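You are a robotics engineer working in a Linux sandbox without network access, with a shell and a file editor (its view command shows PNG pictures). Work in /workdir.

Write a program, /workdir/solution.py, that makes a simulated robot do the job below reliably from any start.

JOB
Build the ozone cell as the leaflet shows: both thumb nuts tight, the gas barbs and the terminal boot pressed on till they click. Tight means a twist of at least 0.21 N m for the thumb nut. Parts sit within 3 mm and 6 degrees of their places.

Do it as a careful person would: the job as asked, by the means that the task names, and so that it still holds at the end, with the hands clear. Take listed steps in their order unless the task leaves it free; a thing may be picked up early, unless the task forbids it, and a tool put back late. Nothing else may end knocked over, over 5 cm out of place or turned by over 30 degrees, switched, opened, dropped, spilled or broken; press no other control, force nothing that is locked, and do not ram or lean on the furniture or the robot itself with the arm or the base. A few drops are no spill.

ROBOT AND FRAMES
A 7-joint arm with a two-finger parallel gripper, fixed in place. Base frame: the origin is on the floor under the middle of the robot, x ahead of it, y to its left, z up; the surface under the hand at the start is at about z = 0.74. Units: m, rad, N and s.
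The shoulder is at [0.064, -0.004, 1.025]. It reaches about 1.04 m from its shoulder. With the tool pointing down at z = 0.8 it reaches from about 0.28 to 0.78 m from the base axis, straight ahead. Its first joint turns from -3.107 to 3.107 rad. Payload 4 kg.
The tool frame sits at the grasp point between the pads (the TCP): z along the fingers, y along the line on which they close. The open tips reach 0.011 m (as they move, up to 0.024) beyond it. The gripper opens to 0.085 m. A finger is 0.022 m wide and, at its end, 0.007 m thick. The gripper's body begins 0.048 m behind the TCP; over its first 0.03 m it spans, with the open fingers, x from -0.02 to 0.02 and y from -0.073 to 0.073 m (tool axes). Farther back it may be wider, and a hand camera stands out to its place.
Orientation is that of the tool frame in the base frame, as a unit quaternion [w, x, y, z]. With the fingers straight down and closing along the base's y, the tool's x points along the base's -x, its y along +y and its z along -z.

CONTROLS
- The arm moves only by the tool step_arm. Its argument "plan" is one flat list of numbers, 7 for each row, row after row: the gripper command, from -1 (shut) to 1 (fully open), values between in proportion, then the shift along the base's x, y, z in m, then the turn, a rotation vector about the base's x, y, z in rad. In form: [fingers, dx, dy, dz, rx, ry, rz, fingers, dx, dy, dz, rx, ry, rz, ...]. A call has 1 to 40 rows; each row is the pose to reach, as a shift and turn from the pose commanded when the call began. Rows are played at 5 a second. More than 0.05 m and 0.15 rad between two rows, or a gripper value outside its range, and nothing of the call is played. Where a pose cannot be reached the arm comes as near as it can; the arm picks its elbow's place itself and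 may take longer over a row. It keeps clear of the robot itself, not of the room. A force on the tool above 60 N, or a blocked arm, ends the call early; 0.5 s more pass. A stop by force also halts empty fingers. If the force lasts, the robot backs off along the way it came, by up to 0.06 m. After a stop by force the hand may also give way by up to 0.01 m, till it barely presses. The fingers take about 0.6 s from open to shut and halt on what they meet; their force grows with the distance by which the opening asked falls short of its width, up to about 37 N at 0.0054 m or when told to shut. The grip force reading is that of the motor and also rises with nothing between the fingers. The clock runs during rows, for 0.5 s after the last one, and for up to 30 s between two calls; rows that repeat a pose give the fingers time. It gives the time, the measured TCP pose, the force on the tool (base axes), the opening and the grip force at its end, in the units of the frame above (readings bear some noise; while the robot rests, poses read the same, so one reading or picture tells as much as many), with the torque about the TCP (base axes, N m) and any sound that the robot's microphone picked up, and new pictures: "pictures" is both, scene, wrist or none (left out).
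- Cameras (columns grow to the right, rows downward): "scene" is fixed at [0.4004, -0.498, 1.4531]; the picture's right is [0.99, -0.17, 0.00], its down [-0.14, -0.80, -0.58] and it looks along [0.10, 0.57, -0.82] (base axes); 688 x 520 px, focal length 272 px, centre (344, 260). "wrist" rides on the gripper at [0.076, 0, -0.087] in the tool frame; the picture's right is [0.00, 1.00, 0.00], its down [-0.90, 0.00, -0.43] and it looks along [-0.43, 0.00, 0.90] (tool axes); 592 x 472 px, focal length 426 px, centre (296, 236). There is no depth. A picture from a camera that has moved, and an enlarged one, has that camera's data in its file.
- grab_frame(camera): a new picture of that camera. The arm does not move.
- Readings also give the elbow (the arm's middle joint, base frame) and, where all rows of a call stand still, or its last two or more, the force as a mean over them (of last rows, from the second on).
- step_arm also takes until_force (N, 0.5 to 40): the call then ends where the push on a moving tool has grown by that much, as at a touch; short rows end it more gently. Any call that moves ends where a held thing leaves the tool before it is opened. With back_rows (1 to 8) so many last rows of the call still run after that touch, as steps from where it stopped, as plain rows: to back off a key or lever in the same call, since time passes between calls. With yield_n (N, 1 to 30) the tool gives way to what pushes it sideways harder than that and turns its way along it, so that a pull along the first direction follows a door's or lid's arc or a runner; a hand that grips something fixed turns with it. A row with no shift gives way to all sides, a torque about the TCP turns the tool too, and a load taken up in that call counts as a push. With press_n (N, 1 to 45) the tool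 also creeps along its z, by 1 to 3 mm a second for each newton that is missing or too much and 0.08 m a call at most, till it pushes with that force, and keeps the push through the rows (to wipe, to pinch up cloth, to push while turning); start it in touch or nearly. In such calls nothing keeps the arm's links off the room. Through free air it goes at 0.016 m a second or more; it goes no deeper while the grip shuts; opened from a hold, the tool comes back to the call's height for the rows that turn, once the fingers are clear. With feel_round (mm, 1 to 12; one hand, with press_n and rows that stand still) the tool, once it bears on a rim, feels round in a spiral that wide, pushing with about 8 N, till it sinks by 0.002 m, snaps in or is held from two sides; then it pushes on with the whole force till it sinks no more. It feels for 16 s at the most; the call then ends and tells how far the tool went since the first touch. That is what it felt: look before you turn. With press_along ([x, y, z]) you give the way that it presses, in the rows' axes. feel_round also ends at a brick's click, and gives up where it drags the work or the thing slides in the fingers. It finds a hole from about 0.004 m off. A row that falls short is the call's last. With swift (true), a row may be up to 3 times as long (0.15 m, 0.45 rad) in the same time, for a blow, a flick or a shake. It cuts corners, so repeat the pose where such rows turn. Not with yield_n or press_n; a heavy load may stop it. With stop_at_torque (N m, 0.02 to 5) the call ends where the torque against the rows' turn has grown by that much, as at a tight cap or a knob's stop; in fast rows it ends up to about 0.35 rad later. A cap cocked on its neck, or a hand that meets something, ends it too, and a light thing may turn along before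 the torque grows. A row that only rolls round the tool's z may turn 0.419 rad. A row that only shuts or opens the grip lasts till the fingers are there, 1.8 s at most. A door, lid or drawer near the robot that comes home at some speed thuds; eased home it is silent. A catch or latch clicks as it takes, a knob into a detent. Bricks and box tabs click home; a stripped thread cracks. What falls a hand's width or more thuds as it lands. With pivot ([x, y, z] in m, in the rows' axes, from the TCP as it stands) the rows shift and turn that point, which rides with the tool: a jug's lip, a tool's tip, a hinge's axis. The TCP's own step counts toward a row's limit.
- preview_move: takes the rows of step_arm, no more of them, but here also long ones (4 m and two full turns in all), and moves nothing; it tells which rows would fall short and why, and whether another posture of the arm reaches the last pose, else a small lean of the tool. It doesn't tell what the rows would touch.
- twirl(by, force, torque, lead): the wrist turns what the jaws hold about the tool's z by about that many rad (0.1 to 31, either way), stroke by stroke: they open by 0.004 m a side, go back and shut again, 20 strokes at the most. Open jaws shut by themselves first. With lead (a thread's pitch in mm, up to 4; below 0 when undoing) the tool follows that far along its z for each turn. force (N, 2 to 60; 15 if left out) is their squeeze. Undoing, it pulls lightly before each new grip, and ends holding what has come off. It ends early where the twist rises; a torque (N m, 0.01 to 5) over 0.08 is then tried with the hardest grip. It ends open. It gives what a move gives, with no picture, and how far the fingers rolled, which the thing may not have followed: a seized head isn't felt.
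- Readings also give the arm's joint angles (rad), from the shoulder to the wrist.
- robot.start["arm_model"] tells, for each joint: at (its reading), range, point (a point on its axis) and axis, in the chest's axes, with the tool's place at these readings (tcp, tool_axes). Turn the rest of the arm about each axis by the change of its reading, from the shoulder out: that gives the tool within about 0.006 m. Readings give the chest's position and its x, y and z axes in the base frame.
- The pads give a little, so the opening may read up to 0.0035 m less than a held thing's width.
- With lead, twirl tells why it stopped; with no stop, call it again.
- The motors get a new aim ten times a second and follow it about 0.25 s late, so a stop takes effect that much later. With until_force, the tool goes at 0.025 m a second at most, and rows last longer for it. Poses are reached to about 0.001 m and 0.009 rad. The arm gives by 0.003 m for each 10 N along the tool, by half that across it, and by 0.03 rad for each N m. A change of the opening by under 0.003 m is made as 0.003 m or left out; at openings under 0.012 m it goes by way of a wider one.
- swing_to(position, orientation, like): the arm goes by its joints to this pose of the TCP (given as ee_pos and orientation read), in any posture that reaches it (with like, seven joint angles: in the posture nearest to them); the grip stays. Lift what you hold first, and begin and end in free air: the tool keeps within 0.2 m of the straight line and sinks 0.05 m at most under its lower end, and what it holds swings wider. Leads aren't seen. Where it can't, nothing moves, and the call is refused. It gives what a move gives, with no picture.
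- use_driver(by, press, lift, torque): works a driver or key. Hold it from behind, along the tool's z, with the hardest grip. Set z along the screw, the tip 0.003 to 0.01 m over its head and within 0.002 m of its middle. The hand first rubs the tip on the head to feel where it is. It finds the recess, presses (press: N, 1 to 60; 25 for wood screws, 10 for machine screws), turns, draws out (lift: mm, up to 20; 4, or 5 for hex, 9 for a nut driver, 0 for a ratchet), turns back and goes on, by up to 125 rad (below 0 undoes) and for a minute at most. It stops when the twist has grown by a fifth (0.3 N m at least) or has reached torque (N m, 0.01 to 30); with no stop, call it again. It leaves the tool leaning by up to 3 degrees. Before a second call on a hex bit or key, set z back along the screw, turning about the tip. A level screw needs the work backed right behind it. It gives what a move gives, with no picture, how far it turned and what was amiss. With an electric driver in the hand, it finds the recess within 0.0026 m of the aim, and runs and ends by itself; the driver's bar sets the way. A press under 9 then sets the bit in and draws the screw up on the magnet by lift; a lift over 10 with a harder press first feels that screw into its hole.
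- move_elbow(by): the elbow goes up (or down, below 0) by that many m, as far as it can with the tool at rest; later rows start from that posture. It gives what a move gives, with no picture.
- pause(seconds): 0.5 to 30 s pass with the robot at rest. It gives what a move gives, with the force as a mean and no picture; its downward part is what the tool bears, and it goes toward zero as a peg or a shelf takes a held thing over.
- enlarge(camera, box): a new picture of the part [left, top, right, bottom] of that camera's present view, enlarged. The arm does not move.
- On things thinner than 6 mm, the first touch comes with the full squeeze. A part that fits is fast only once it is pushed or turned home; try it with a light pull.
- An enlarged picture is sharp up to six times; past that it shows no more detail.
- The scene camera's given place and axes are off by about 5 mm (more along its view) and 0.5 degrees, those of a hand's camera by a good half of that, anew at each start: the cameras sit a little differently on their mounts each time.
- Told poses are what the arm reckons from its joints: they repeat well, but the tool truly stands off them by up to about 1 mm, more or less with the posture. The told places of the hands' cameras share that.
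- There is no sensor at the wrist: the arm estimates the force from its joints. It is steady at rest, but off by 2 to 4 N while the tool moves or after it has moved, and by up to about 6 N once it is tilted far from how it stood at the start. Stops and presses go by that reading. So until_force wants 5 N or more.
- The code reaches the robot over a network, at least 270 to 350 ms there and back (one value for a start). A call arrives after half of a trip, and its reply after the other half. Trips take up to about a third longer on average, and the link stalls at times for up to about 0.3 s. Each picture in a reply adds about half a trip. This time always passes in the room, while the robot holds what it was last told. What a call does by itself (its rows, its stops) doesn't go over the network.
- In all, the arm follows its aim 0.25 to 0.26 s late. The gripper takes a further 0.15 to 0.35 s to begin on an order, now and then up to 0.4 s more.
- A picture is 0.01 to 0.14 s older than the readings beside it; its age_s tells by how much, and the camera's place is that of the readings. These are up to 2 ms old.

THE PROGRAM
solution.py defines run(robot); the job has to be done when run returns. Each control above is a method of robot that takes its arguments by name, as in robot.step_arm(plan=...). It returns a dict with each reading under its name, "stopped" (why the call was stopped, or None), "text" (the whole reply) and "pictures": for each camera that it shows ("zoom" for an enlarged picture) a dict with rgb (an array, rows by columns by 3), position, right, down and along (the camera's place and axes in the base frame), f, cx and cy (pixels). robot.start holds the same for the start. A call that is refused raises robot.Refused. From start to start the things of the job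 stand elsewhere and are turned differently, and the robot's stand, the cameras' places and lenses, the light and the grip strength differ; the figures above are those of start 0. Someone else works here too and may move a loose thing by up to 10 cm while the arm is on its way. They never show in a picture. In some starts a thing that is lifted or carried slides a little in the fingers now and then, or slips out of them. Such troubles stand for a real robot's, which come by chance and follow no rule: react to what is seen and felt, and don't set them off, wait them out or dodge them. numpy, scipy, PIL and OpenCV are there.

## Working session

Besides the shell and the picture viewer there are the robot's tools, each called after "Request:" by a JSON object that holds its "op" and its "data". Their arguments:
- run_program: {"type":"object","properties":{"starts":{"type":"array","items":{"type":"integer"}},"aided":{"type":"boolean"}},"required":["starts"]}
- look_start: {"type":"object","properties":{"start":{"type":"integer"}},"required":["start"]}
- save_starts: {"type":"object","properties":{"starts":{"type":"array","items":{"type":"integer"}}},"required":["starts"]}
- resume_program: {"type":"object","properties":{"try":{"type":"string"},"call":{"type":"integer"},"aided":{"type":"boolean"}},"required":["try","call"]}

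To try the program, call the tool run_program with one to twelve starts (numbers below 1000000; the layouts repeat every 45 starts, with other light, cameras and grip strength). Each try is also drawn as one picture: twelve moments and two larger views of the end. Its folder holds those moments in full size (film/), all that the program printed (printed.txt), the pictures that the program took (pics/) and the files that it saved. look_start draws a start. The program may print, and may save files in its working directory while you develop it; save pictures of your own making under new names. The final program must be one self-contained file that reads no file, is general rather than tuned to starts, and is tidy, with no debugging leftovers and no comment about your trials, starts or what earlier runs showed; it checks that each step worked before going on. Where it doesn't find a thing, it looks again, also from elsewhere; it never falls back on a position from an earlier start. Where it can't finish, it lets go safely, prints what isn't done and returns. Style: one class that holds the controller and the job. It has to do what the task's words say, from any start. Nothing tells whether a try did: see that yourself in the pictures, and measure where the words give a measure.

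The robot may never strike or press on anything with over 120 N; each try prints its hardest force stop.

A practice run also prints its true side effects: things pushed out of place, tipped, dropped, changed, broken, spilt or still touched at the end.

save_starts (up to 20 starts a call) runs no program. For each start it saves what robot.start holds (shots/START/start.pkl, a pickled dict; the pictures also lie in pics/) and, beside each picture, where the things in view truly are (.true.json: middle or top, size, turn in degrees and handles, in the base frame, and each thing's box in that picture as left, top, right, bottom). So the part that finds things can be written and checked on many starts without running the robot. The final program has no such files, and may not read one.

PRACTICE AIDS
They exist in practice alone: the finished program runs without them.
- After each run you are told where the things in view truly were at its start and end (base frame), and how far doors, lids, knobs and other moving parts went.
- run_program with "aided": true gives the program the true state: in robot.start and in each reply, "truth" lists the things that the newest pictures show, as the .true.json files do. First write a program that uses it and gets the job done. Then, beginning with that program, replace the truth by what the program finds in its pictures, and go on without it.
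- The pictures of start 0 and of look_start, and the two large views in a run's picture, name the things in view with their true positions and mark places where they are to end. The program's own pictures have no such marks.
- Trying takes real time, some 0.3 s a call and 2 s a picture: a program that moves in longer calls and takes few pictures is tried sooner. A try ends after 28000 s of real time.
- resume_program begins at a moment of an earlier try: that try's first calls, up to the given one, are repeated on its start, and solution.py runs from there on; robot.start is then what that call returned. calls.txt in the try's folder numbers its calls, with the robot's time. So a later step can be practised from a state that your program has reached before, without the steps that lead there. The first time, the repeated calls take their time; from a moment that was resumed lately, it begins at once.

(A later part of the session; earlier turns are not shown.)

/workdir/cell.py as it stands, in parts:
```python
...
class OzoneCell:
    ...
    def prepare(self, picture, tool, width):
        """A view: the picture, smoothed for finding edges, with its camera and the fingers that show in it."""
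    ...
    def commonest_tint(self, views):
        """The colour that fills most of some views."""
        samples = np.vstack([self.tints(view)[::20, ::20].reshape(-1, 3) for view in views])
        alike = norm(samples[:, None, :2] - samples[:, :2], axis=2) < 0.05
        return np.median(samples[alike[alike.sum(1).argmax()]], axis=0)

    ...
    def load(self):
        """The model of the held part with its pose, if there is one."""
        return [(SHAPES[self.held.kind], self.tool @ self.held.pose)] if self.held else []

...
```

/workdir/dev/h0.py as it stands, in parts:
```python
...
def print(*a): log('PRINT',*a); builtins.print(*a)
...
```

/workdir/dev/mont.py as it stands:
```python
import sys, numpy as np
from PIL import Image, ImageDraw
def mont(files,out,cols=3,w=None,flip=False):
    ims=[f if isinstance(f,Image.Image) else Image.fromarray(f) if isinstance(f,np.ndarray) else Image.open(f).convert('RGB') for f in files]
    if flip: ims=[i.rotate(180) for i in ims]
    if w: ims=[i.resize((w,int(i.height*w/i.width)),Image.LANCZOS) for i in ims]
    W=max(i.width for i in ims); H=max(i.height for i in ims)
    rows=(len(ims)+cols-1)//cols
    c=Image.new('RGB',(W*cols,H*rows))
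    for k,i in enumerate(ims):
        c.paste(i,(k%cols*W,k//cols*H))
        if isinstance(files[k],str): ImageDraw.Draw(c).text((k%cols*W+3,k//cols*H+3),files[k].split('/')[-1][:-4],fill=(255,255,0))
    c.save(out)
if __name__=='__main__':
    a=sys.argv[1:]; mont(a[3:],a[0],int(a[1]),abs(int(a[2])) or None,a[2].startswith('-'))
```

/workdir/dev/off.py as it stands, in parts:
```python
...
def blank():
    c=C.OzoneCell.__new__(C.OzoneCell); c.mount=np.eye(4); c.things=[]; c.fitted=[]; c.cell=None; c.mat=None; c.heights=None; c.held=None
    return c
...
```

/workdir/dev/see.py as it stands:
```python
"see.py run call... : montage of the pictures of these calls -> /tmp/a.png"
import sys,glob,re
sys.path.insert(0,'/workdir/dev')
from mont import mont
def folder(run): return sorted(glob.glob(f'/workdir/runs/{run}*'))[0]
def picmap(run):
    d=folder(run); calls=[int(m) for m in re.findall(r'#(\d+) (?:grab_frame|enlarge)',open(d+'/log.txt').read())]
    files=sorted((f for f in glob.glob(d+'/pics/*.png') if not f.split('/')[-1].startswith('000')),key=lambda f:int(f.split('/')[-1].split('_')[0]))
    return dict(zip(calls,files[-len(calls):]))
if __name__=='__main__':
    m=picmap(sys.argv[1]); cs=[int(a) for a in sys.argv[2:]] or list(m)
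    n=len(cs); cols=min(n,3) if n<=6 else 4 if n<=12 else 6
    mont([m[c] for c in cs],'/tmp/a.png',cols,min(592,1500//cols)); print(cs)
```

```bash
cd /workdir; sed -n 420,860p solution.py
```

```text
    def normals(self, view, where, points, tangents):
        """The pixels of edge points, and the directions across the edges there."""
        pixels = self.project(view, carry(where, points))
        along = unit(self.project(view, carry(where, points + 1e-4 * tangents)) - pixels)
        return pixels, along[:, ::-1] * [-1, 1]

    @staticmethod
    def match(view, pixels, normals, reach):
        """For each pixel: how far along its normal the likeliest edge lies, and whether there is one."""
        offsets = np.arange(-reach - 1.5, reach + 1.6, 0.5)
        grid = pixels[:, None] + normals[:, None] * offsets[:, None]
        strip = sum(cv2.remap(view.smooth, (grid + side * normals[:, None, ::-1] * [-1, 1]).astype(np.float32), None,
                              cv2.INTER_CUBIC, borderMode=cv2.BORDER_REPLICATE) for side in (-1, 0, 1)) / 3
        slope = norm(strip[:, 2:] - strip[:, :-2], axis=2)
        before, here, after = slope[:, :-2], slope[:, 1:-1], slope[:, 2:]
        merit = np.sqrt(here) * np.exp(-(offsets[2:-2] / reach) ** 2)
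        merit *= (here >= before) & (here > after) & (here > view.grain)
        best = np.arange(len(pixels)), merit.argmax(1)
        fine = 0.25 * (before[best] - after[best]) / np.minimum(before[best] - 2 * here[best] + after[best], -1e-6)
        return offsets[2:-2][best[1]] + fine.clip(-0.5, 0.5), merit[best] > 0

    @staticmethod
    def nudged(model, where, twist, axes):
        """The pose after a shift and a turn about the model's middle, both given in some axes."""
        middle = carry(where, model.middle)
        return pose(middle + axes @ twist[:3], axes @ twist[3:]) @ pose(-middle) @ where

    def fit(self, views, model, where, spread, axes=np.eye(3), screens=(), reach=4.0, calibrate=False):
        """Moves a model onto the edges in the views; returns its pose and the share of its edges found.

        spread tells how far the pose may be off: shifts and turns along the axes. To calibrate is to
        correct the hand camera's mount as well."""
        spread = np.r_[np.maximum(spread, 1e-7), np.repeat([0.004, 0.008], 3) if calibrate else []]
        moved, support = np.zeros(len(spread)), 0.0
        for count, radius in enumerate(np.maximum(reach * 0.75 ** np.arange(9), 1.5)):
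            if count % 4 == 0:
                edges = [self.outline(view, model, where, [*screens, *view.screens]) for view in views]
            rows, misses, found = [], [], []
            for view, (points, tangents) in zip(views, edges):
                if len(points) < 12:
                    continue
                pixels, normals = self.normals(view, where, points, tangents)
                miss, there = self.match(view, pixels, normals, round(2 * radius) / 2)
                camera, world = self.camera(view), carry(where, points)
                local = (world - camera[:3, 3]) @ camera[:3, :3]
                pull = np.c_[normals, -(normals * local[:, :2]).sum(1) / local[:, 2]] * view.f / local[:, 2:]
                push = pull @ camera[:3, :3].T
                row = [push @ axes, np.cross(world - carry(where, model.middle), push) @ axes]
                rows.append(np.hstack(row + ([-pull, -np.cross(local, pull)] if calibrate else [])))
                misses.append(miss)
                found.append(there)
            if not rows:
                return where, 0.0
            rows, misses, found = np.vstack(rows), np.concatenate(misses), np.concatenate(found)
            change = np.zeros(len(spread))
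            for _ in range(4):
                left = misses - rows @ change
                weight = found / (1 + (left / (0.3 * radius)) ** 2) ** 2 * min(1.0, 150 * len(views) / len(rows))
                change = np.linalg.solve(rows.T @ (weight[:, None] * rows) + np.diag(spread ** -2),
                                         rows.T @ (weight * misses) - moved / spread ** 2)
            moved += change
            where = self.nudged(model, where, change[:6], axes)
            if calibrate:
                self.mount = self.mount @ pose(change[6:9], change[9:])
            support = float(np.mean(found * np.exp(-(misses - rows @ change) ** 2)))
        return where, support

    def seek(self, view, model, where, spread, axes=np.eye(3), screens=()):
        """Like fit, for a pose that may be far off: first tries many poses within the spread."""
        spread = np.asarray(spread, float)
        points, tangents = self.outline(view, model, where, [*screens, *view.screens])
        if len(points) < 12:
            return where, 0.0
        points, tangents = (values[::1 + len(points) // 250] for values in (points, tangents))
        normals = self.normals(view, where, points, tangents)[1]
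        middle = carry(where, model.middle)
        arms = carry(where, points) - middle
        dice = np.random.default_rng(0)
        twists = np.vstack([np.zeros(6), dice.normal(size=(5000, 6)) * spread])
        for blur, shrink in ((2, 0.25), (1, 0.1), (0, 0)):
            turns = Rotation.from_rotvec(twists[:, 3:] @ axes.T).as_matrix()
            pixels = self.project(view, middle + (twists[:, :3] @ axes.T)[:, None] + arms @ turns.transpose(0, 2, 1))
            merit = self.edge_merit(view, pixels, normals, blur)
            merit -= 0.004 * ((twists / np.maximum(spread, 1e-7)) ** 2).sum(1)
            best = twists[np.argsort(-merit)[:25]]
            twists = np.vstack([best, np.repeat(best, 60, axis=0) + dice.normal(size=(1500, 6)) * spread * shrink])
        starts = (where, self.nudged(model, where, best[0], axes))
        return max((self.fit([view], model, start, spread, axes, screens, 3.0) for start in starts), key=second)

    def edge_merit(self, view, pixels, normals, blur):
        """For each row of pixels: how clearly edges with the given normals pass by, within 0, 1 or 2 pixels."""
        if view.maps is None:
            dx, dy = (cv2.Sobel(view.smooth, cv2.CV_32F, k, 1 - k, scale=1 / 8) for k in (1, 0))
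            slopes = [norm(dx * np.float32(np.cos(a)) + dy * np.float32(np.sin(a)), axis=2)
                      for a in np.arange(8) * np.pi / 8]
            sharp = [np.tanh((slopes[k] - slopes[k - 4]).clip(0) / (2.5 * view.grain)) for k in range(8)]
            view.maps = [np.array([cv2.blur(cv2.dilate(one, np.ones((size, size))), (size, size)) for one in sharp])
                         for size in (1, 3, 5)]
        sectors = np.round(np.arctan2(normals[:, 1], normals[:, 0]) * 8 / np.pi).astype(int) % 8
        return view.maps[blur][(sectors, *self.indices(view, pixels))].mean(1)

    # ------------------------------------------------------------------ finding things on the mat

    @staticmethod
    def tints(view):
        """The redness, blueness and brightness of a view's pixels, as logarithms."""
        logs = np.log(cv2.GaussianBlur(view.rgb.astype(np.float32), (0, 0), 0.8) + 8)
        return logs[..., [0, 2, 1]] - logs[..., 1:2] * np.float32([1, 1, 0])

    def commonest_tint(self, views):
        """The colour that fills most of some views."""
        samples = np.vstack([self.tints(view)[::20, ::20].reshape(-1, 3) for view in views])
        alike = norm(samples[:, None, :2] - samples[:, :2], axis=2) < 0.05
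        return np.median(samples[alike[alike.sum(1).argmax()]], axis=0)

    def segment(self, view, screens):
        """Sets the view's colours relative to the mat, and its masks of the mat and of what known things hide."""
        tint = self.tints(view) - self.mat_tint
        green = norm(tint[..., :2], axis=2) < 0.11
        view.tint = tint - (np.median(tint[green], axis=0) if green.mean() > 0.02 else 0)
        red, blue = view.tint[..., 0], view.tint[..., 1]
        covered = sum(self.silhouette(view, *one) for one in [*view.screens, *screens])
        view.hidden = cv2.dilate(covered, np.ones((11, 11))) > 0
        view.mat = (0.8 * red + 0.6 * blue < 0.125) & (np.abs(0.6 * red - 0.8 * blue) < 0.13) & ~view.hidden

    @staticmethod
    def blobs(view):
        """The contours of patches that aren't mat, as a whole and split up by their colours."""
        red, blue, light = np.moveaxis(view.tint, 2, 0)
        other = ~view.mat & ~view.hidden
        grey = other & (red < 0.36) & (blue > red - 0.27)
        masks = (other, other & ~grey, other & (red > 0.62), grey, grey & (light < -0.35), grey & (light > -0.1),
                 cv2.morphologyEx(grey.astype(np.uint8), cv2.MORPH_OPEN, np.ones((17, 17))))
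        for mask in masks:
            mask = cv2.morphologyEx(mask.astype(np.uint8), cv2.MORPH_CLOSE, np.ones((3, 3)))
            contours, family = cv2.findContours(mask, cv2.RETR_CCOMP, cv2.CHAIN_APPROX_NONE)
            yield from (one for k, one in enumerate(contours) if family[0, k, 3] < 0 and cv2.contourArea(one) > 60)

    @staticmethod
    def thing(kind, rest, stand):
        """A thing at rest: its stand is the frame under its middle, its range how far off it was seen from."""
        return SimpleNamespace(kind=kind, rest=rest, stand=stand, pose=stand @ RESTS[kind, rest][0],
                               score=0.0, range=1.0)

    def rests(self, kinds):
        """The ways in which things of some kinds may rest."""
        return [key for key in RESTS if key[0] in kinds and (key not in TUMBLED or key[0] in self.astray)]

    def on_mat(self, points, margin=0.015):
        """Whether points lie over the free mat, with a margin to its end."""
        return self.inland[cells(points)] > margin

    def guesses(self, view, contour, kinds, least):
        """The things whose colour and silhouette suit a patch."""
        left, top, wide, high = cv2.boundingRect(contour)
        corner, size = (left - wide // 2, top - high // 2), (2 * high, 2 * wide)
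        patch = cv2.drawContours(np.zeros(size, np.uint8), [contour - corner], 0, 1, -1)
        v, u = np.add(np.nonzero(patch), np.array(corner)[::-1, None])
        colour = np.median(view.tint[v, u][~view.mat[v, u]], axis=0)
        for kind, rest in self.rests(kinds):
            model, (resting, fold) = SHAPES[kind], RESTS[kind, rest]
            if np.any(colour < COLOURS[kind][0]) or np.any(colour > COLOURS[kind][1]):
                continue
            bulk = model.hulls[len(model.cones) if len(model.boxes) else -1]
            height = TABLE + carry(resting, bulk).mean(0)[2]
            _, sides, slant = cv2.minAreaRect(np.float32(self.on_level(view, contour[:, 0], height)[:, :2] / MM))
            if not 0.4 < np.hypot(*sides) * MM / (2 * model.radius) < 1.7:
                continue
            aim, tried = self.on_level(view, (u.mean(), v.mean()), height), []
            apart = 10 if (kind, rest) == ('fan', 'upright') or (kind, rest) in TUMBLED else 90
            for yaw in [0] if fold == ROUND else np.radians(slant + np.arange(0, 360 / fold, apart)):
                stand = pose((*aim[:2], TABLE), (0, 0, yaw))
                for _ in range(3):
                    guess = self.thing(kind, rest, stand)
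                    drawn = self.silhouette(view, model, guess.pose, corner, size)
                    mass = cv2.moments(drawn)
                    middle = np.array([mass['m10'], mass['m01']]) / max(mass['m00'], 1) + corner
                    stand = pose(aim - self.on_level(view, middle, height)) @ stand
                guess.score = (drawn & patch).sum() / (drawn | patch).sum() + MIRRORED.get(kind, 0)
                tried.append(guess)
            tried.sort(key=lambda one: -one.score)
            yield from (one for one in tried[:2] if one.score > max(least, tried[0].score - 0.15))

    def settle(self, view, thing):
        """The thing, fitted to the view as it rests, with a score for how well it fits."""
        model, (resting, fold) = SHAPES[thing.kind], RESTS[thing.kind, thing.rest]
        spread = (0.004, 0.004, 0.0005, 0, 0, 0 if fold == ROUND else 0.1)
        away = norm(self.camera(view)[:3, 3] - thing.pose[:3, 3])
        where, support = (self.seek(view, model, thing.pose, spread) if away < 0.4 and fold < ROUND
                          else self.fit([view], model, thing.pose, spread))
        fitted = self.thing(thing.kind, thing.rest, where @ inv(resting))
        fitted.score, fitted.range = support + thing.score, away
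        return fitted

    def overlap(self, one, other):
        """Whether two things can't both be there."""
        if gap(one.stand, other.stand) > SHAPES[one.kind].radius + SHAPES[other.kind].radius:
            return False
        return gap(one.stand, other.stand) < 0.012 or any(
            self.distance(SHAPES[a.kind], a.pose, carry(b.pose, SKINS[b.kind])).min() < -0.0035
            for a, b in ((one, other), (other, one)))

    def spot(self, view, screens=(), kinds=(*PARTS, 'block')):
        """The things that a view shows on the mat."""
        self.segment(view, screens)
        whole = np.pad(~view.hidden[3:-3, 3:-3], 3)
        guesses = [one for contour in self.blobs(view) for one in self.guesses(view, contour, kinds, 0.62)
                   if one.kind != 'barb' or whole[contour[:, 0, 1], contour[:, 0, 0]].all()]
        tried, fits = [], []
        for guess in sorted(guesses, key=lambda one: -one.score):
            if any((guess.kind, guess.rest) == (one.kind, one.rest) and np.abs(guess.pose - one.pose).max() < 0.1
                   and gap(guess.stand, one.stand) < 0.003 for one in tried):
                continue
            if (guess.kind, guess.rest) in TUMBLED and not self.on_mat(guess.stand[:3, 3]):
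                continue
            tried.append(guess)
            inside = self.silhouette(view, SHAPES[guess.kind], guess.pose)
            border = cv2.dilate(inside, np.ones((11, 11))) > cv2.dilate(inside, np.ones((5, 5)))
            in_view = np.sum(border & ~view.hidden)
            if in_view > 0.5 * border.sum() and view.mat[border].sum() > 0.5 * in_view:
                fits.append(self.settle(view, guess))
        found = []
        for one in sorted(fits, key=lambda one: -one.score):
            if one.score > 1.4 - MIRRORED.get(one.kind, 0) and not any(self.overlap(one, other) for other in found):
                found.append(one)
        return found

    def level_under(self, thing):
        """The height of the mat, or of what else there is to lie on, at about a thing's place and height."""
        points, foot = self.obstacles(thing), thing.stand[:3, 3]
        under = norm(points[:, :2] - foot[:2], axis=1) < 0.004
        return points[under & (points[:, 2] < max(TABLE + 0.026, foot[2] + 0.008)), 2].max(initial=TABLE)

    def likeness(self, view, kind, pixels):
        """For each row of pixels: the shares that have the colour of a kind of thing, and that are plainly mat."""
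        masks = cv2.inRange(view.tint, *COLOURS[kind]), cv2.erode(np.uint8(view.mat), np.ones((5, 5)))
        return tuple(np.mean(mask[self.indices(view, pixels)] > 0, axis=-1) for mask in masks)

    def air_round(self, thing, points, floor=TABLE):
        """For each row of points of a thing: how near it comes to a floor, the cell and the things beside it."""
        beside = [(SHAPES[one.kind], one.pose) for one in self.things if gap(one.stand, thing.stand) > 0.015]
        near = [one for one in self.assembly() + beside if gap(one[1], thing.stand) < one[0].radius + 0.1]
        return np.min([points[..., 2] - floor, *(self.distance(*one, points) for one in near)], axis=(0, -1))

    def grounded(self, view, thing, where):
        """A pose of a thing, moved along the line of sight to the nearest place where it bears on something."""
        points, shifts = carry(where, SKINS[thing.kind][::3]), np.arange(-20, 21) * MM
        ray = unit(self.camera(view)[:3, 3] - points.mean(0))
        free = self.air_round(thing, points + shifts[:, None, None] * ray) > -MM
        return pose(min(shifts[1:][free[1:] & ~free[:-1]], key=abs, default=0) * ray) @ where

    def borrowed(self, view, model, where):
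        """The share of a model's edges that run along those of the cell, and so prove nothing."""
        pixels, normals = self.normals(view, where, *self.outline(view, model, where))
        others, across = self.normals(view, self.cell, *self.outline(view, joined(self.built), self.cell))
        apart = pixels[:, None] - others
        along = (np.abs((apart * across).sum(2)) < 2.5) & (np.abs(normals @ across.T) > 0.95)
        return np.mean(np.any(along & (norm(apart, axis=2) < 10), axis=1))

    def make_out(self, view, thing):
        """A thing that may lie on or lean against others, as its edges and colour show it near a guess; else None."""
        model, (resting, fold) = SHAPES[thing.kind], RESTS[thing.kind, thing.rest]
        screens, yaw, found = self.assembly() + self.load(), 0 if fold == ROUND else 0.12, []
        level = pose((*thing.stand[:2, 3], self.level_under(thing)), (0, 0, np.arctan2(*thing.stand[1::-1, 0])))
        flat = self.seek(view, model, level @ resting, (0.003, 0.003, 0.0003, 0, 0, yaw), screens=screens)
        leaning = self.seek(view, model, thing.pose, (0.003, 0.003, 0.005, 0.2, 0.2, yaw), screens=screens)
        for _ in range(2):
            leaning = self.fit([view], model, self.grounded(view, thing, leaning[0]),
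                               (0.001, 0.001, 0.001, 0.1, 0.1, yaw), screens=screens, reach=3)
        propped = self.air_round(thing, carry(leaning[0], SKINS[thing.kind]), floor=0) < 0.004
        for (where, support), doubt in ((flat, 0), (leaning, 0.08 if propped else 0.25)):
            shown, whole = (len(self.outline(view, model, where, some)[0]) for some in (screens + view.screens, ()))
            points, one = carry(where, SKINS[thing.kind]), self.thing(thing.kind, thing.rest, where @ inv(resting))
            coloured, bare = self.likeness(view, thing.kind, self.project(view, points))
            one.score = support + 0.6 - doubt - max(0.0, bare - 0.1 - 2 * MIRRORED.get(thing.kind, 0))
            one.range = norm(self.camera(view)[:3, 3] - where[:3, 3])
            if support + KNURLED.get(thing.kind, 0) > max(0.56, 0.8 - 0.5 * coloured) and shown > 0.55 * whole:
                if self.air_round(thing, points) > -0.004 and self.borrowed(view, model, where) < 0.5:
                    found.append(one)
        return max(found, key=by_score, default=None)

    def attitudes(self, kind):
        """The rests and stands that a stray part may have: on or aslant the base, or on the head."""
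        for _, rest in self.rests([kind]):
            resting, fold = RESTS[kind, rest]
            stands = [spin(yaw) for yaw in np.arange(0, 2 * np.pi / fold, 0.27)]
            if rest == 'upright' and kind in (*RINGS, 'seal'):
                stands += [spin(yaw) @ pitch(0.7) for yaw in np.arange(0, 2 * np.pi, 0.52)]
            for stand, level in product(stands, (0.01, 0.137) if kind in ('nut', *CLICKING) else (0.01,)):
                yield rest, lifted(stand, TABLE + level - carry(stand @ resting, SHAPES[kind].corners)[:, 2].min())

    def hideouts(self, view, kind):
        """The pixels at which a stray part may be: of its colour, over the mat, and clear of all that is known."""
        coloured = cv2.blur(cv2.inRange(view.tint, *COLOURS[kind]), (25, 25)) > 25
        for model, where in view.screens + [(SHAPES[one.kind], one.pose) for one in self.things
                                            if one.kind == kind or (one.kind in PARTS and one.score > 1.5)]:
            coloured &= self.silhouette(view, model, where) == 0
        pixels = np.argwhere(coloured[30:-30:3, 30:-30:3])[:, ::-1] * 3 + 30
        for height in (0.06, 0.12, 0.18):
            pixels = pixels[self.clutter[cells(self.on_level(view, pixels, TABLE + height))] < height]
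        return pixels[self.on_mat(self.on_level(view, pixels, TABLE + 0.02))]

    def scan(self, view, kind):
        """Searches a view from above for the edges of a stray part that doesn't lie free on the mat."""
        model, pixels, peaks, guesses = SHAPES[kind], self.hideouts(view, kind), [], []
        for rest, stand in self.attitudes(kind) if len(pixels) else ():
            middle = carry(stand @ RESTS[kind, rest][0], model.middle)
            where = pose(self.on_level(view, view.centre, middle[2]) - middle) @ stand @ RESTS[kind, rest][0]
            edges, normals = self.normals(view, where, *self.outline(view, model, where))
            faces = self.project(view, carry(where, SKINS[kind][::1 + len(SKINS[kind]) // 40]))
            few, shifts = slice(None, None, 1 + len(edges) // 70), pixels[:, None] - view.centre
            coloured, bare = self.likeness(view, kind, shifts + faces)
            merit = self.edge_merit(view, shifts + edges[few], normals[few], 2) + 0.2 * coloured - bare
            for _ in range(6):
                best = pixels[merit.argmax()]
                shift = pose(self.on_level(view, best, middle[2]) - middle)
                peaks.append((merit.max(), self.thing(kind, rest, shift @ stand)))
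                merit[np.abs(pixels - best).max(1) < 12] = -1
        for _, guess in sorted(peaks, key=first, reverse=True):
            if len(guesses) < 10 and sum(gap(guess.stand, one.stand) < 0.012 for one in guesses) < 3:
                guesses.append(guess)
        found = [one for one in (self.make_out(view, guess) for guess in guesses) if one
                 and self.on_mat(one.stand[:3, 3]) and all(gap(one.stand, at) > 0.012 for _, at in self.assembly())
                 and all(old.kind != kind and old.score < one.score for old in self.things if self.overlap(one, old))]
        for one in found:
            one.score -= 0.1 * sum(gap(one.stand, mirage) < 0.02 for mirage in self.mirages)
        return found

    # ------------------------------------------------------------------ the arm

    def note(self, reply):
        """Takes the readings from a reply of the robot."""
        turn = Rotation.from_quat(np.roll(reply['orientation'], -1)).as_rotvec()
        self.tool = self.drift @ pose(reply['ee_pos'], turn)
        self.width = reply['gripper_width']
        self.clicks += any(sound in str(reply.get('heard')) for sound in ('snap', 'click'))
        self.reply = reply

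    def holds(self):
        """Whether the fingers bear on the part that they should hold."""
        return abs(self.width - self.held.width) < 0.006 and self.reply['grip_force'] > 1.5

    @staticmethod
    def wrist_offset(tool):
        """Where the wrist is at a pose of the tool, seen from the shoulder."""
        return tool[:3, 3] - HAND * tool[:3, 2] - SHOULDER

    def joints_for(self, tool, like=np.zeros(7), wary=0.0):
        """The joint angles that reach a pose with the elbow up.

        The wrist is bent the way that is nearest to a posture, and if wary, the way that keeps off its limits."""
        wrist = self.wrist_offset(tool)
        far = norm(wrist)
        shoulder = np.arccos(np.clip((UPPER_ARM ** 2 + far ** 2 - FOREARM ** 2) / (2 * UPPER_ARM * far), -1, 1))
        elbow = np.arccos(np.clip((far ** 2 - UPPER_ARM ** 2 - FOREARM ** 2) / (2 * UPPER_ARM * FOREARM), -1, 1))
        bearing, slope = np.arctan2(wrist[1], wrist[0]), np.arccos(wrist[2] / far) - shoulder
        hand = (spin(bearing) @ pitch(slope + elbow)).T @ tool
        twist, bend = np.arctan2(hand[1, 2], hand[0, 2]), np.arccos(np.clip(hand[2, 2], -1, 1))
        roll = np.arctan2(hand[2, 1], hand[2, 0])
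        postures = [np.array([bearing, slope, 0, elbow, wrapped(flip - twist), sign * bend, wrapped(roll + flip)])
                    for sign, flip in ((1, 0), (-1, np.pi))]
        return min(postures, key=lambda joints: np.abs(joints - like)[4:] @ (1.2, 0.5, 1)
                   + wary * max(0.0, np.abs(joints[[4, 6]]).max() - 2.7))

    @staticmethod
    def tool_at(joints):
        """The tool's pose at some joint angles."""
        shoulder = pose(SHOULDER) @ spin(joints[0]) @ pitch(joints[1]) @ spin(-joints[2])
        wrist = lifted(pitch(joints[3]), UPPER_ARM) @ lifted(spin(-joints[4]), FOREARM) @ pitch(joints[5])
        return shoulder @ wrist @ lifted(spin(np.pi - joints[6]), HAND)

    def slack(self, tool, like=np.zeros(7)):
        """How far the arm is from its limits and from a stretched elbow or wrist at a pose, in rad."""
        joints = self.joints_for(tool, like)
        return min(np.min(JOINT_LIMITS - np.abs(joints)), joints[3] - 0.2, abs(joints[5]) - 0.1)

    @staticmethod
    def rows(start, end, stride):
        """Poses on the straight way between two poses, the end included."""
        shift, turn = end[:3, 3] - start[:3, 3], turn_between(start, end)
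        count = max(1, int(np.ceil(max(norm(shift) / stride, norm(turn) / 0.14))))
        return [pose(start[:3, 3] + share * shift, share * turn) @ pose(-start[:3, 3]) @ start
                for share in np.arange(1, count + 1) / count]

    def move(self, *goals, grip=None, stride=0.04, **options):
        """Goes straight from goal to goal; returns why the arm stopped short, or None."""
        self.grip = self.grip if grip is None else min(grip, OPEN)
        rows = [row for start, end in zip((self.aim, *goals), goals) for row in self.rows(start, end, stride)]
        while rows:
            plan = []
            while rows and len(plan) < 7 * 40 and angle_between(self.aim, rows[0]) < 2.8:
                row = rows.pop(0)
                plan += [2 * self.grip / OPEN - 1, *(row[:3, 3] - self.aim[:3, 3]), *turn_between(self.aim, row)]
            self.note(self.robot.step_arm(plan=[float(value) for value in plan], **options))
            if self.reply['stopped']:
                self.aim = self.tool
                return self.reply['stopped']
            self.aim = row
        return None

    def obstacles(self, without=None):
        """Points on all known things."""
        known = [(one.kind, one.pose) for one in self.things if one is not without]
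        known += [(one.kind, self.cell @ one.place) for one in self.built]
        return np.vstack([self.snags] + [carry(where, SKINS[kind]) for kind, where in known])

    def room(self, model, where, points):
        """How near a model comes to some points, up to 0.02 m."""
        local = (points - where[:3, 3]) @ where[:3, :3]
        near = np.all((local > model.corners.min(0) - 0.02) & (local < model.corners.max(0) + 0.02), axis=1)
        return float(self.distance(model, np.eye(4), local[near]).min(initial=0.02))

    def clearances(self, tool, opening, points, load=None):
        """The room round the fingers with their load, round the rest of the hand, and above the clutter."""
        front = [(fingers(opening), tool)] + ([(SHAPES[load.kind], tool @ load.pose)] if load else [])
        tips = np.vstack([carry(where, model.corners) for model, where in front])
        outside = np.vstack([tips, carry(tool, BODY_SKIN)])
        heights, under = self.clutter[cells(outside)], points[points[:, 2] > tips[:, 2].min() - 0.001]
        return np.array([min(self.room(*one, under) for one in front),
                         min(self.room(model, tool, points) for model in (BODY, CAMERA)),
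                         (outside[:, 2] - TABLE - heights)[heights > 0].min(initial=0.02)])

    def passage(self, tool, points):
        """The clearances of the hand on its way, and its height above all that may stand on the mat unnoticed."""
        opening = self.held.width + PLAY if self.held else self.grip
        ends = [carry(tool, fingers(opening).corners), carry(tool, BODY_SKIN)]
        ends += [carry(tool @ self.held.pose, SHAPES[self.held.kind].corners)] if self.held else []
        return np.r_[self.clearances(tool, opening, points, self.held), np.vstack(ends)[:, 2].min() - TABLE - 0.075]

    def raised(self, tool, level, radius):
        """A pose brought up to a level, and drawn in toward the shoulder to a radius and to within reach."""
        far, bearing = polar(tool[:3, 3])
        tool = pose(around(min(far, radius), bearing, max(level, tool[2, 3])) - tool[:3, 3]) @ tool
        wrist = self.wrist_offset(tool)
        excess = max(0.0, 1 - np.sqrt(0.715 ** 2 - min(wrist[2], 0.65) ** 2) / np.hypot(*wrist[:2]))
        return pose((*(-excess * wrist[:2]), 0)) @ tool

    def route(self, goal):
        """The lowest clear way to a pose: the poses on the way out, the postures of a swing, the poses back in."""
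        points, now = self.obstacles(), np.array(self.reply['joint angles'])
```

```bash
cd /workdir; sed -n 860,1260p solution.py
```

```text
        points, now = self.obstacles(), np.array(self.reply['joint angles'])
        then, top = self.joints_for(goal, now, wary=50), max(self.aim[2, 3], goal[2, 3])
        enough = np.min([np.full(4, 0.017), self.passage(self.aim, points), self.passage(goal, points)], axis=0) - 0.002
        detours = [(top + rise, 0.66) for rise in np.arange(-1, 6) * 0.03]
        detours += [(level, radius) for radius in (0.56, 0.46) for level in (1.0, 1.08, 1.16, 1.24)]
        ways = []
        for detour in (None, *detours):
            out, back = ([tool] + [self.raised(tool, detour[0], radius) for radius in (1.0, detour[1])] if detour
                         else [tool] for tool in (self.aim, goal))
            start, end = self.joints_for(out[-1], now), self.joints_for(back[-1], then)
            postures = np.linspace(start, end, 3 + int(np.max(np.abs(end - start) / JOINT_STRIDES)))
            straight = [(row, like) for legs, like in ((out, now), (back, then))
                        for leg in zip(legs, legs[1:]) for row in self.rows(*leg, 0.03)]
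            rooms = [self.passage(tool, points) - enough
                     for tool in (*(row for row, _ in straight), *map(self.tool_at, postures))]
            cramped = min((self.slack(*one) for one in straight), default=0.0)
            ways.append((min(np.min(rooms), 0.05 * (cramped + 0.1)), out[1:], postures, back[::-1]))
            if ways[-1][0] >= 0:
                break
        return max(ways, key=first)[1:]

    def travel(self, goal, grip=None):
        """Goes to a pose in free air; gives up on the way only when its load has slipped out."""
        if grip is not None and grip != self.grip:
            self.move(self.aim, grip=grip)
        for _ in range(3):
            out, postures, (end, *back) = self.route(goal)
            stop = self.move(*out) or self.swing(postures, end) or self.move(*back)
            if not stop or (self.held and not self.holds()):
                return
        raise RuntimeError(f'the arm cannot go its way ({stop})')

    def swing(self, postures, goal):
        """Goes through postures by the joints, in as many swings as it takes to keep to them."""
        tools = [self.tool_at(joints) for joints in postures]
        places = np.array([tool[:3, 3] for tool in tools])
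        bulge = norm(places - np.linspace(places[0], places[-1], len(places)), axis=1).max()
        if np.abs(postures[-1] - self.reply['joint angles']).max() < 0.15:
            return self.move(goal)
        if len(postures) < 5 or (bulge < 0.15 and places[:, 2].min() > places[[0, -1], 2].min() - 0.03):
            try:
                orientation = np.roll(Rotation.from_matrix(goal[:3, :3]).as_quat(), 1)
                self.note(self.robot.swing_to(position=(goal - self.drift)[:3, 3].tolist(),
                                              orientation=orientation.tolist(), like=postures[-1].tolist()))
                self.aim = self.tool if self.reply['stopped'] else goal
                return self.reply['stopped']
            except self.robot.Refused:
                if len(postures) < 5:
                    return self.move(*tools[1:-1], goal)
        half = len(postures) // 2
        return self.swing(postures[:half + 1], tools[half]) or self.swing(postures[half:], goal)

    # ------------------------------------------------------------------ keeping track of the things

    def assembly(self, cell=None):
        """The models of the base and the parts on it, with their poses."""
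        return [(SHAPES[one.kind], (self.cell if cell is None else cell) @ one.place) for one in self.built]

    def known(self, kind):
        """The known things of a kind, the most certain first."""
        return sorted((one for one in self.things if one.kind == kind), key=self.belief, reverse=True)

    def needed(self, kind):
        """How many parts of a kind have yet to be set into the cell."""
        return sum(step.kind == kind for step in STEPS[len(self.built) - 1:])

    def forget(self, *gone):
        self.things = [one for one in self.things if not any(one is other for other in gone)]

    @staticmethod
    def belief(thing):
        """How far a sighting is to be trusted: the better it fits and the nearer it was seen, the more."""
        return thing.score - 0.5 * thing.range

    def observe(self, view, wanted=None):
        """Forgets the things that a view shows to be gone and adds those it shows; returns the latter.

        Where a new and a known thing can't both be there, one of the wanted kind is believed more readily."""
        found = self.spot(view, self.assembly() + self.load())
        for old in list(self.things):
            inside = self.silhouette(view, SHAPES[old.kind], old.pose)
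            pixel = self.project(view, old.stand[:3, 3])
            filled = np.sum(~view.mat & (cv2.dilate(inside, np.ones((7, 7))) > 0))
            if np.all((pixel > 10) & (pixel < np.array(view.rgb.shape[1::-1]) - 10)) and filled < 0.25 * inside.sum():
                self.forget(old)
        for new in found:
            rivals = [old for old in self.things if self.overlap(new, old)]
            favour = 0.3 if new.kind == wanted else 0
            if all(self.belief(new) + (0.15 if new.kind == old.kind else favour) > self.belief(old) for old in rivals):
                self.forget(*rivals)
                self.things.append(new)
        return found

    def load(self):
        """The model of the held part with its pose, if there is one."""
        return [(SHAPES[self.held.kind], self.tool @ self.held.pose)] if self.held else []

    def look_down(self, radius, bearing, height):
        """A view straight down from a place of the camera."""
        tool = hand_pose((0, 0, 0), bearing, 0.44)
        self.travel(pose(around(radius, bearing, height) - (tool @ self.on_hand)[:3, 3]) @ tool,
                    None if self.held else OPEN)
        return self.look()

    def survey(self):
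        """Finds the cell's base, calibrates the camera on it, and finds everything else."""
        views = []
        for radius, bearings in ((0.57, np.linspace(1, -1, 7)), (0.42, np.linspace(-1, 1, 7))):
            views += [self.look_down(radius, bearing, 1.35) for bearing in bearings]
            self.mat_tint = self.commonest_tint(views[2:5])
            bases = [one for view in views for one in self.spot(view, kinds=('base',)) if one.score > 1.4]
            if bases:
                break
        else:
            raise RuntimeError('the base of the cell is not to be seen')
        self.cell = max(bases, key=by_score).pose
        close = self.calibrate()
        self.built = [SimpleNamespace(kind='base', place=np.eye(4))]
        for view in views + close:
            self.observe(view)
        self.map_clutter(views)

    def calibrate(self):
        """Looks at the base from four sides till it and the camera's mount are known; returns the views."""
        for height, way in ((0.98, 1), (1.01, -1), (0.99, 1)):
            bearing, views = polar(self.cell[:3, 3])[1], []
            for heading in way * np.array([-2.36, -0.79, 0.79, 2.36]):
                self.travel(hand_pose((*self.cell[:2, 3], height), bearing + heading, 0), OPEN)
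                views.append(self.look())
            if self.adjust(views) > 0.6:
                self.on_hand[:3, 3] = np.mean([(inv(view.tool) @ view.told)[:3, 3] for view in views], axis=0)
                return views
        raise RuntimeError('the base of the cell does not look as it should')

    def adjust(self, views):
        """Fits the base and the camera's mount to views from all sides; returns the share of the edges found."""
        self.mount = np.eye(4)
        seen = [self.seek(view, SHAPES['base'], self.cell, (0.007, 0.007, 0.003, 0, 0, 0.02))[0] for view in views]
        self.cell = pose((*np.mean(seen, axis=0)[:2, 3], TABLE), (0, 0, np.arctan2(*np.mean(seen, axis=0)[1::-1, 0])))
        self.mount = pose(np.mean([(self.cell - one)[:3, 3] @ view.told[:3, :3] for view, one in zip(views, seen)], 0))
        for reach in (8, 4, 2.5):
            self.cell, support = self.fit(views, SHAPES['base'], self.cell, (0.004, 0.004, 0.0003, 0.001, 0.001, 0.03),
                                          reach=reach, calibrate=True)
        return support

    def map_clutter(self, views):
        """Takes the far places where no view shows the mat or a known thing for rising obstacles."""
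        ground = np.moveaxis(around(*np.meshgrid(RADII, BEARINGS, indexing='ij'), TABLE), 0, -1)
        free = np.zeros(self.clutter.shape, bool)
        for view in views:
            mask = view.mat.astype(np.uint8)
            for model, where in self.assembly() + [(SHAPES[one.kind], one.pose) for one in self.things]:
                mask |= cv2.dilate(self.silhouette(view, model, where), np.ones((9, 9)))
            mask = cv2.morphologyEx(mask, cv2.MORPH_OPEN, np.ones((5, 5)))
            free |= cv2.remap(mask, self.project(view, ground).astype(np.float32), None, cv2.INTER_NEAREST) > 0
        closed = cv2.morphologyEx(np.uint8(free), cv2.MORPH_CLOSE, np.ones((3, 3)))
        self.inland = cv2.distanceTransform(np.pad(closed[1:-1, 1:-1], 1), cv2.DIST_L2, 3) * (RADII[1] - RADII[0])
        taken = cv2.morphologyEx(np.uint8(~free & (RADII[:, None] > 0.64)), cv2.MORPH_OPEN, np.ones((4, 3)))
        heights = np.zeros(taken.shape, np.float32)
        for row in range(1, len(RADII)):
            heights[row] = taken[row] * np.clip(heights[row - 1] + 1.6 * (RADII[1] - RADII[0]), 0.05, 0.3)
        self.clutter = cv2.dilate(heights, np.ones((1, 5)))

    @staticmethod
    def lookouts(near):
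        """Three places of the camera from which to look at what lies near a pose."""
        radius, bearing = polar(near[:3, 3])
        return [(np.clip(radius + out, 0.38, 0.68), bearing + aside, 1.2)
                for out, aside in ((0, 0), (-0.08, 0.2), (0.06, -0.2))]

    def search(self, kind, near=None):
        """Looks for one more part of a kind near a pose and the cell and, where none is known, all over the mat."""
        self.astray.add(kind)
        count = len(self.known(kind))
        centres = [self.cell] if near is None else [near, self.cell]
        places = [place for some in zip(*map(self.lookouts, centres)) for place in some]
        if not count:
            for radius, height, start, views in ((0.57, 1.35, 1.05, 7), (0.64, 1.18, -1.05, 9), (0.42, 1.18, 1.05, 7)):
                places += [(radius, bearing, height) for bearing in np.linspace(start, -start, views)]
        hints = []
        for place in places:
            view = self.look_down(*place)
            self.observe(view, kind)
            if len(self.known(kind)) > count:
                return
            for one in sorted(self.scan(view, kind), key=by_score)[-1:]:
                one.score += 0.1 * sum(gap(one.stand, other.stand) < 0.006 for other in hints)
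                hints = sorted([*hints, one], key=by_score)
            if hints and hints[-1].score > 1.4:
                break
        self.things += [one for one in hints[-1:] if one.score > 1.25 or not self.known(kind)]
        if not self.known(kind):
            raise RuntimeError(f'no {kind} is to be seen')

    def find_cell(self):
        """Finds the cell's base again, in case it has been moved."""
        radius, bearing = polar(self.cell[:3, 3])
        for out, aside in ((-0.06, 0), (-0.06, 0.2), (0, 0.42), (0.04, 0), (-0.06, -0.2), (0, -0.42)):
            view = self.look_down(np.clip(radius + out, 0.4, 0.64), bearing + aside, 1.3)
            self.segment(view, self.load())
            guesses = [one.pose for contour in self.blobs(view) for one in self.guesses(view, contour, ('base',), 0.45)]
            fits = []
            for where in [self.cell, *guesses]:
                for spread in (0.008, 0.001):
                    screens = self.assembly(where)[1:] + self.load()
                    where, support = self.seek(view, SHAPES['base'], where, np.array([1, 1, 0, 0, 0, 10]) * spread,
                                               screens=screens)
                fits.append((support, where))
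            support, where = max(fits, key=first)
            if support > 0.55:
                self.cell = where
                self.observe(view)
                return
        raise RuntimeError('the base of the cell is not to be seen')

    # ------------------------------------------------------------------ choosing how to hold a part

    @staticmethod
    def lie(thing, frame):
        """A thing's pose in a frame: of those that look the same, the one whose top points most along x."""
        resting, fold = RESTS[thing.kind, thing.rest]
        turns = np.linspace(0, 2 * np.pi, fold, endpoint=False) if thing.rest == 'lying' else [0]
        poses = [inv(frame) @ thing.stand @ spin(turn) @ resting for turn in turns]
        return max(poses, key=lambda where: where[0, 2])

    def grasps(self, thing, lean, for_cell):
        """The tool's poses for taking a thing at a lean, each with the thing's width between the pads.

        For the cell, a part is held by its upper end and must be fit to be stood up with the camera above it."""
        handling, fold = PARTS[thing.kind], RESTS[thing.kind, thing.rest][1]
        hand, upright = hand_pose((0, 0, 0), 0, lean), thing.rest == 'upright'
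        for turn in np.linspace(0, 2 * np.pi, max(fold, 4), endpoint=False):
            stand = thing.stand @ spin(turn)
            lie = self.lie(thing, stand)
            length, width, height = np.ptp(carry(lie, SHAPES[thing.kind].corners), axis=0)
            crosswise = abs(lie[1, 2]) > 0.5 or abs(width - handling.width) > 0.008
            if width + PLAY > OPEN or (for_cell and crosswise):
                continue
            if for_cell or (fold == ROUND and upright):
                width = handling.width
            low, high, bearing = fingertip(hand, width)
            level = (handling.cover if upright else max(0.0016, height / 2 - 0.013)) - low[2]
            if stand[2, 2] > 0.999:
                level += max(0.0, TABLE - stand[2, 3])
            if not for_cell or upright:
                offsets = (0,) if for_cell or fold == ROUND else (0, 1, -1)
                shifts = [offset * max(0.007, length / 4) - bearing[0] for offset in offsets]
            elif hand[:3, 2] @ lie[:3, 2] < 0.01 and hand[:3, 0] @ lie[:3, 2] > 0:
                shifts = [lie[0, 3] + handling.cover - min(low[0], high[0])]
            else:
                shifts = []
            yield from ((stand @ pose((shift, 0, level)) @ hand, width) for shift in shifts)

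    def effort(self, tool, hover, width, points):
        """How awkward it is to work at a pose that is reached from a hover; infinite where it can't be done."""
        way = [lifted(tool, height) for height in np.arange(0, hover[2, 3] - tool[2, 3], 0.025)] + [hover]
        like, slack, rooms = self.joints_for(hover), np.inf, np.full(3, 0.02)
        body, tips = (carry(tool, some)[:, 2].min() - TABLE for some in (BODY_SKIN, fingers(width).corners))
        for on_way in way:
            slack = min(slack, self.slack(on_way, like))
            if slack < 0.05 or body < 0.012 or tips < 0.001:
                return np.inf
        for on_way in way:
            rooms = np.minimum(rooms, self.clearances(on_way, width + PLAY, points) - (0, 0.005, 0))
            if min(rooms[:2]) < 0.0005:
                return np.inf
        return max(0.0, 0.08 / slack - 0.3) + np.sum((0.008 / rooms[:2] - 0.7).clip(0)) + max(0.0, -150 * rooms[2])

    def easiest(self, options, width, points):
        """Of some options (cost, tool, hover, result): the least cost with the effort added, and its result."""
        best = (np.inf, None)
        for cost, tool, hover, result in sorted(options, key=first):
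            if cost < best[0]:
                best = min(best, (cost + self.effort(tool, hover, width, points), result), key=first)
        return best

    @staticmethod
    def hover_over(tool, step):
        """The pose from which a step's part and its seat can be seen, before the tool sets it there."""
        back = unit(np.cross(tool[:3, 1], (0, 0, 1))) * (0.03 if step.kind != 'fan' else 0)
        return pose(back + (0, 0, step.clear + 0.02 - step.height)) @ tool

    def release_pose(self, tool, step):
        """Where a part is let go: a seal once it is on the rod, a ring as low as there is room, else at its place."""
        if step.kind == 'seal':
            return lifted(tool, step.bite - 0.02 - step.height)
        if step.kind in RINGS:
            rod = carry(self.cell, [(0, 0, z) for z in np.arange(0.02, 0.1521, 0.004)])
            for height in np.arange(0, 0.1, 0.004):
                if min(self.room(model, lifted(tool, height), rod) for model in (BODY, CAMERA)) > 0.013:
                    return lifted(tool, height)
        return tool

    def placing(self, held, step, points):
        """The least effort for setting a held part into the cell, and the goal for it."""
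        fold, options = RESTS.get((held.kind, 'upright'), (None, ROUND))[1], []
        for turn in np.linspace(0, 2 * np.pi, fold, endpoint=False):
            goal = self.cell @ step.place @ spin(turn)
            tool = goal @ inv(held.pose)
            options.append((0.25 * abs(self.joints_for(tool)[6]), self.release_pose(tool, step),
                            self.hover_over(tool, step), goal))
        return self.easiest(options, held.width, points)

    def tamping(self, step, goal, rise):
        """The tool's pose with the fingertips on a part that is home, and how far above that pose it has to stop."""
        opening, points = PARTS[step.kind].tamp, self.obstacles()
        top = goal[:3, 3] + (0, 0, SHAPES[step.kind].corners[:, 2].max())
        hands = [goal @ hand_pose((0, 0, 0), heading, lean) for lean in LEANS if lean >= 0
                 for heading in np.linspace(0, 2 * np.pi, 4 if step.kind in ('head', 'fan') else 36, endpoint=False)]
        tools = [pose(top - fingertip(hand, opening)[2]) @ hand for hand in hands]
        costs = [2 * np.arccos(-tool[2, 2].clip(-1, 1)) + 0.3 * angle_between(self.aim, tool) for tool in tools]
        for short in np.arange(0, max(rise, MM), 0.015):
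            effort, tool = self.easiest([(cost, lifted(tool, short), self.hover_over(tool, step), tool)
                                         for cost, tool in zip(costs, tools)], opening, points)
            if effort < np.inf:
                return tool, short
        raise RuntimeError(f'there is no room to press the {step.kind} home')

    def parkings(self, held, rest, points):
        """The options for putting a held part down where it is easy to take, the cheapest first."""
        resting, options = RESTS[held.kind, rest][0], []
        rolls = np.arctan2(*held.pose[1, :2]) + np.array([0, np.pi]) if held.rest != rest else [0]
        hand = min((resting @ spin(roll) @ inv(held.pose) for roll in rolls), key=lambda tool: tool[2, 2])
        hand = lifted(hand, max(0.0, 0.0015 - fingertip(hand, held.width)[0][2]))
        for radius in (0.48, 0.42, 0.54, 0.6, 0.36):
            for bearing in np.arange(-0.9, 0.91, 0.1):
                spot = around(radius, bearing, TABLE)
                space = norm(points[::7, :2] - spot[:2], axis=1).min() - SHAPES[held.kind].radius
                if space < 0.02 or not self.on_mat(spot, 0.05):
                    continue
                cost = 30 * max(0.0, 0.07 - space) + gap(pose(spot), held.origin[1].stand) + 3 * abs(radius - 0.48)
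                for turn in np.arange(-3, 5) * np.pi / 4:
                    parked = self.thing(held.kind, rest, pose(spot, (0, 0, bearing + np.pi + turn)))
                    tool = parked.stand @ hand
                    options.append((cost + 0.5 * abs(turn) * (rest == 'lying') + 0.1 * abs(self.joints_for(tool)[6]),
                                    tool, lifted(tool, HOVER), (tool, parked)))
        return sorted(options, key=first)[:160]

    def hold(self, thing, tool, width):
        """A thing as the fingers hold it once they have shut on it at a pose."""
        where = self.lie(thing, tool)
        where[1, 3] -= carry(where, SHAPES[thing.kind].middle)[1]
        return SimpleNamespace(kind=thing.kind, pose=where, width=width, rest=thing.rest, origin=(tool, thing))

    def plan(self, thing, step, may_shift=True):
        """The best way to take a thing: for a step's place in the cell or to turn it up for that, else to shift it.

        The plan's rest is how the thing is put down, None for the cell. Where room is short, the fingers come
        down a little to one side."""
        points, best = self.obstacles(thing), SimpleNamespace(effort=np.inf)
        onward = {'inverted': 'lying', 'lying': None if thing.kind in CLICKING else 'upright'}.get(thing.rest)
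        uses = [(onward, thing.rest != 'inverted', 0)] if step else []
        uses += [(thing.rest, for_cell, 8 if onward else 6) for for_cell in (False, True)] * may_shift
        for aside, (rest, for_cell, detour), lean in product((0, 0.003, -0.003), uses, LEANS):
            cost = detour + 3 * abs(lean) + 1000 * abs(aside)
            grasps = self.grasps(thing, lean, for_cell) if cost < best.effort else ()
            grasps = [(tool @ pose((0, aside, 0)), width) for tool, width in grasps]
            options = [(cost + 0.15 * angle_between(self.aim, tool) + 0.1 * abs(self.joints_for(tool)[6])
                        + 20 * gap(tool, thing.stand) * (rest == thing.rest)
                        + self.effort(tool, lifted(tool, HOVER), width, points), tool, width) for tool, width in grasps]
            for effort, tool, width in sorted(options, key=first)[:2]:
                if effort < best.effort:
                    held = self.hold(thing, tool, width)
                    more, goal = (self.easiest(self.parkings(held, rest, points), width, points) if rest
                                  else self.placing(held, step, points))
                    if effort + more < best.effort:
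                        best = SimpleNamespace(effort=effort + more, tool=tool, width=width, goal=goal, rest=rest)
        return best

    # ------------------------------------------------------------------ taking a part

    def fetch(self, step):
        """Takes a part so that it can be set into the cell; returns the goal for it."""
        for attempt in range(24):
            if not self.known(step.kind):
                self.search(step.kind)
            things = sorted(self.known(step.kind), key=lambda one: gap(one.stand, self.cell) > 0.11)
            if (step.kind, things[0].rest) == TOPPLED and self.rake(things[0]):
                continue
            for thing, use in [(one, step) for one in things] + [(one, None) for one in self.neighbours(things[0])]:
                plan = self.plan(thing, use)
                if plan.effort < np.inf:
                    break
            else:
                self.snags = self.snags[:0]
                if not (attempt % 2 and any(map(self.rake, things))):
                    self.observe(self.look_down(*self.lookouts(things[attempt % len(things)].stand)[attempt % 3]))
                continue
            self.travel(lifted(plan.tool, HOVER), plan.width + PLAY)
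            seen = self.confirm(thing)
            if len(self.known(step.kind)) < min(len(things), self.needed(step.kind)):
                self.search(step.kind, thing.stand)
            elif seen:
                plan = self.plan(seen, use)
                if plan.effort < np.inf and self.take(seen, plan.tool, plan.width):
                    if plan.rest is None:
                        return plan.goal
                    self.park(plan.rest, use)
        raise RuntimeError(f'the {step.kind} could not be taken')

    def neighbours(self, thing):
```

```bash
cd /workdir; ls shots | tr '\n' ' '; cat > /tmp/ext.py <<'E'
import sys; sys.path[:0]=['/workdir/dev']
from off import *
for s in range(1000,1020):
    d=pickle.load(open(f'/workdir/shots/{s}/start.pkl','rb'))
    rgb=np.asarray(d['pictures']['wrist']['rgb']); c=blank()
    v=c.prepare(d['pictures']['wrist'],np.eye(4),0.085)
    g=cv2.cvtColor(rgb,cv2.COLOR_RGB2GRAY).astype(np.float32)
    sharp=np.percentile(np.abs(cv2.Sobel(cv2.GaussianBlur(g,(0,0),0.7),cv2.CV_32F,1,0)),99.7)/g.mean()
    print(s,s%45,'mean',rgb.reshape(-1,3).mean(0).round(0),'tint',c.commonest_tint([v]),'grain %.2f'%v.grain,'sharp %.2f'%sharp,'sat %.3f'%(rgb.max(2)>250).mean())
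E
python3 /tmp/ext.py
```

```text
0 1 10 1000 1001 1002 1003 1004 1005 1006 1007 1008 1009 1010 1011 1012 1013 1014 1015 1016 1017 1018 1019 11 12 13 14 15 16 17 18 19 2 3 4 5 6 7 8 9 1000 10 mean [116. 134. 112.] tint [-0.19 -0.19  5.05] grain 1.77 sharp 2.79 sat 0.005
1001 11 mean [124. 140. 115.] tint [-0.2  -0.14  5.19] grain 1.84 sharp 2.21 sat 0.008
1002 12 mean [122. 131. 100.] tint [-0.02 -0.38  5.02] grain 1.99 sharp 2.33 sat 0.002
1003 13 mean [100. 115.  93.] tint [-0.22 -0.23  4.94] grain 2.45 sharp 2.95 sat 0.000
1004 14 mean [104. 110.  90.] tint [-0.15 -0.22  4.85] grain 1.35 sharp 3.30 sat 0.001
1005 15 mean [120. 126.  95.] tint [-0.14 -0.22  5.08] grain 1.28 sharp 2.68 sat 0.004
1006 16 mean [ 98. 113.  92.] tint [-0.2  -0.2   4.87] grain 1.20 sharp 2.69 sat 0.001
1007 17 mean [117. 136. 124.] tint [-0.26 -0.13  5.08] grain 2.04 sharp 2.60 sat 0.005
1008 18 mean [126. 150. 129.] tint [-0.22 -0.17  5.15] grain 2.27 sharp 2.67 sat 0.007
1009 19 mean [114. 132. 114.] tint [-0.26 -0.17  5.04] grain 1.61 sharp 2.58 sat 0.007
1010 20 mean [101. 118.  95.] tint [-0.21 -0.24  4.95] grain 1.88 sharp 2.75 sat 0.000
1011 21 mean [106. 121.  99.] tint [-0.18 -0.21  4.98] grain 1.63 sharp 2.27 sat 0.002
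1012 22 mean [122. 132. 101.] tint [-0.03 -0.38  5.  ] grain 2.41 sharp 2.51 sat 0.002
1013 23 mean [122. 150. 137.] tint [-0.26 -0.11  5.16] grain 1.20 sharp 2.53 sat 0.013
1014 24 mean [136. 152. 119.] tint [-0.17 -0.22  5.21] grain 1.33 sharp 2.31 sat 0.025
1015 25 mean [122. 132. 107.] tint [-0.16 -0.19  5.06] grain 1.20 sharp 2.85 sat 0.011
1016 26 mean [132. 158. 142.] tint [-0.26 -0.13  5.21] grain 1.30 sharp 2.66 sat 0.031
1017 27 mean [128. 141. 116.] tint [-0.19 -0.21  5.11] grain 1.83 sharp 2.95 sat 0.009
1018 28 mean [135. 156. 132.] tint [-0.21 -0.19  5.2 ] grain 1.51 sharp 2.36 sat 0.025
1019 29 mean [136. 153. 130.] tint [-0.2  -0.17  5.21] grain 2.20 sharp 3.03 sat 0.018
```

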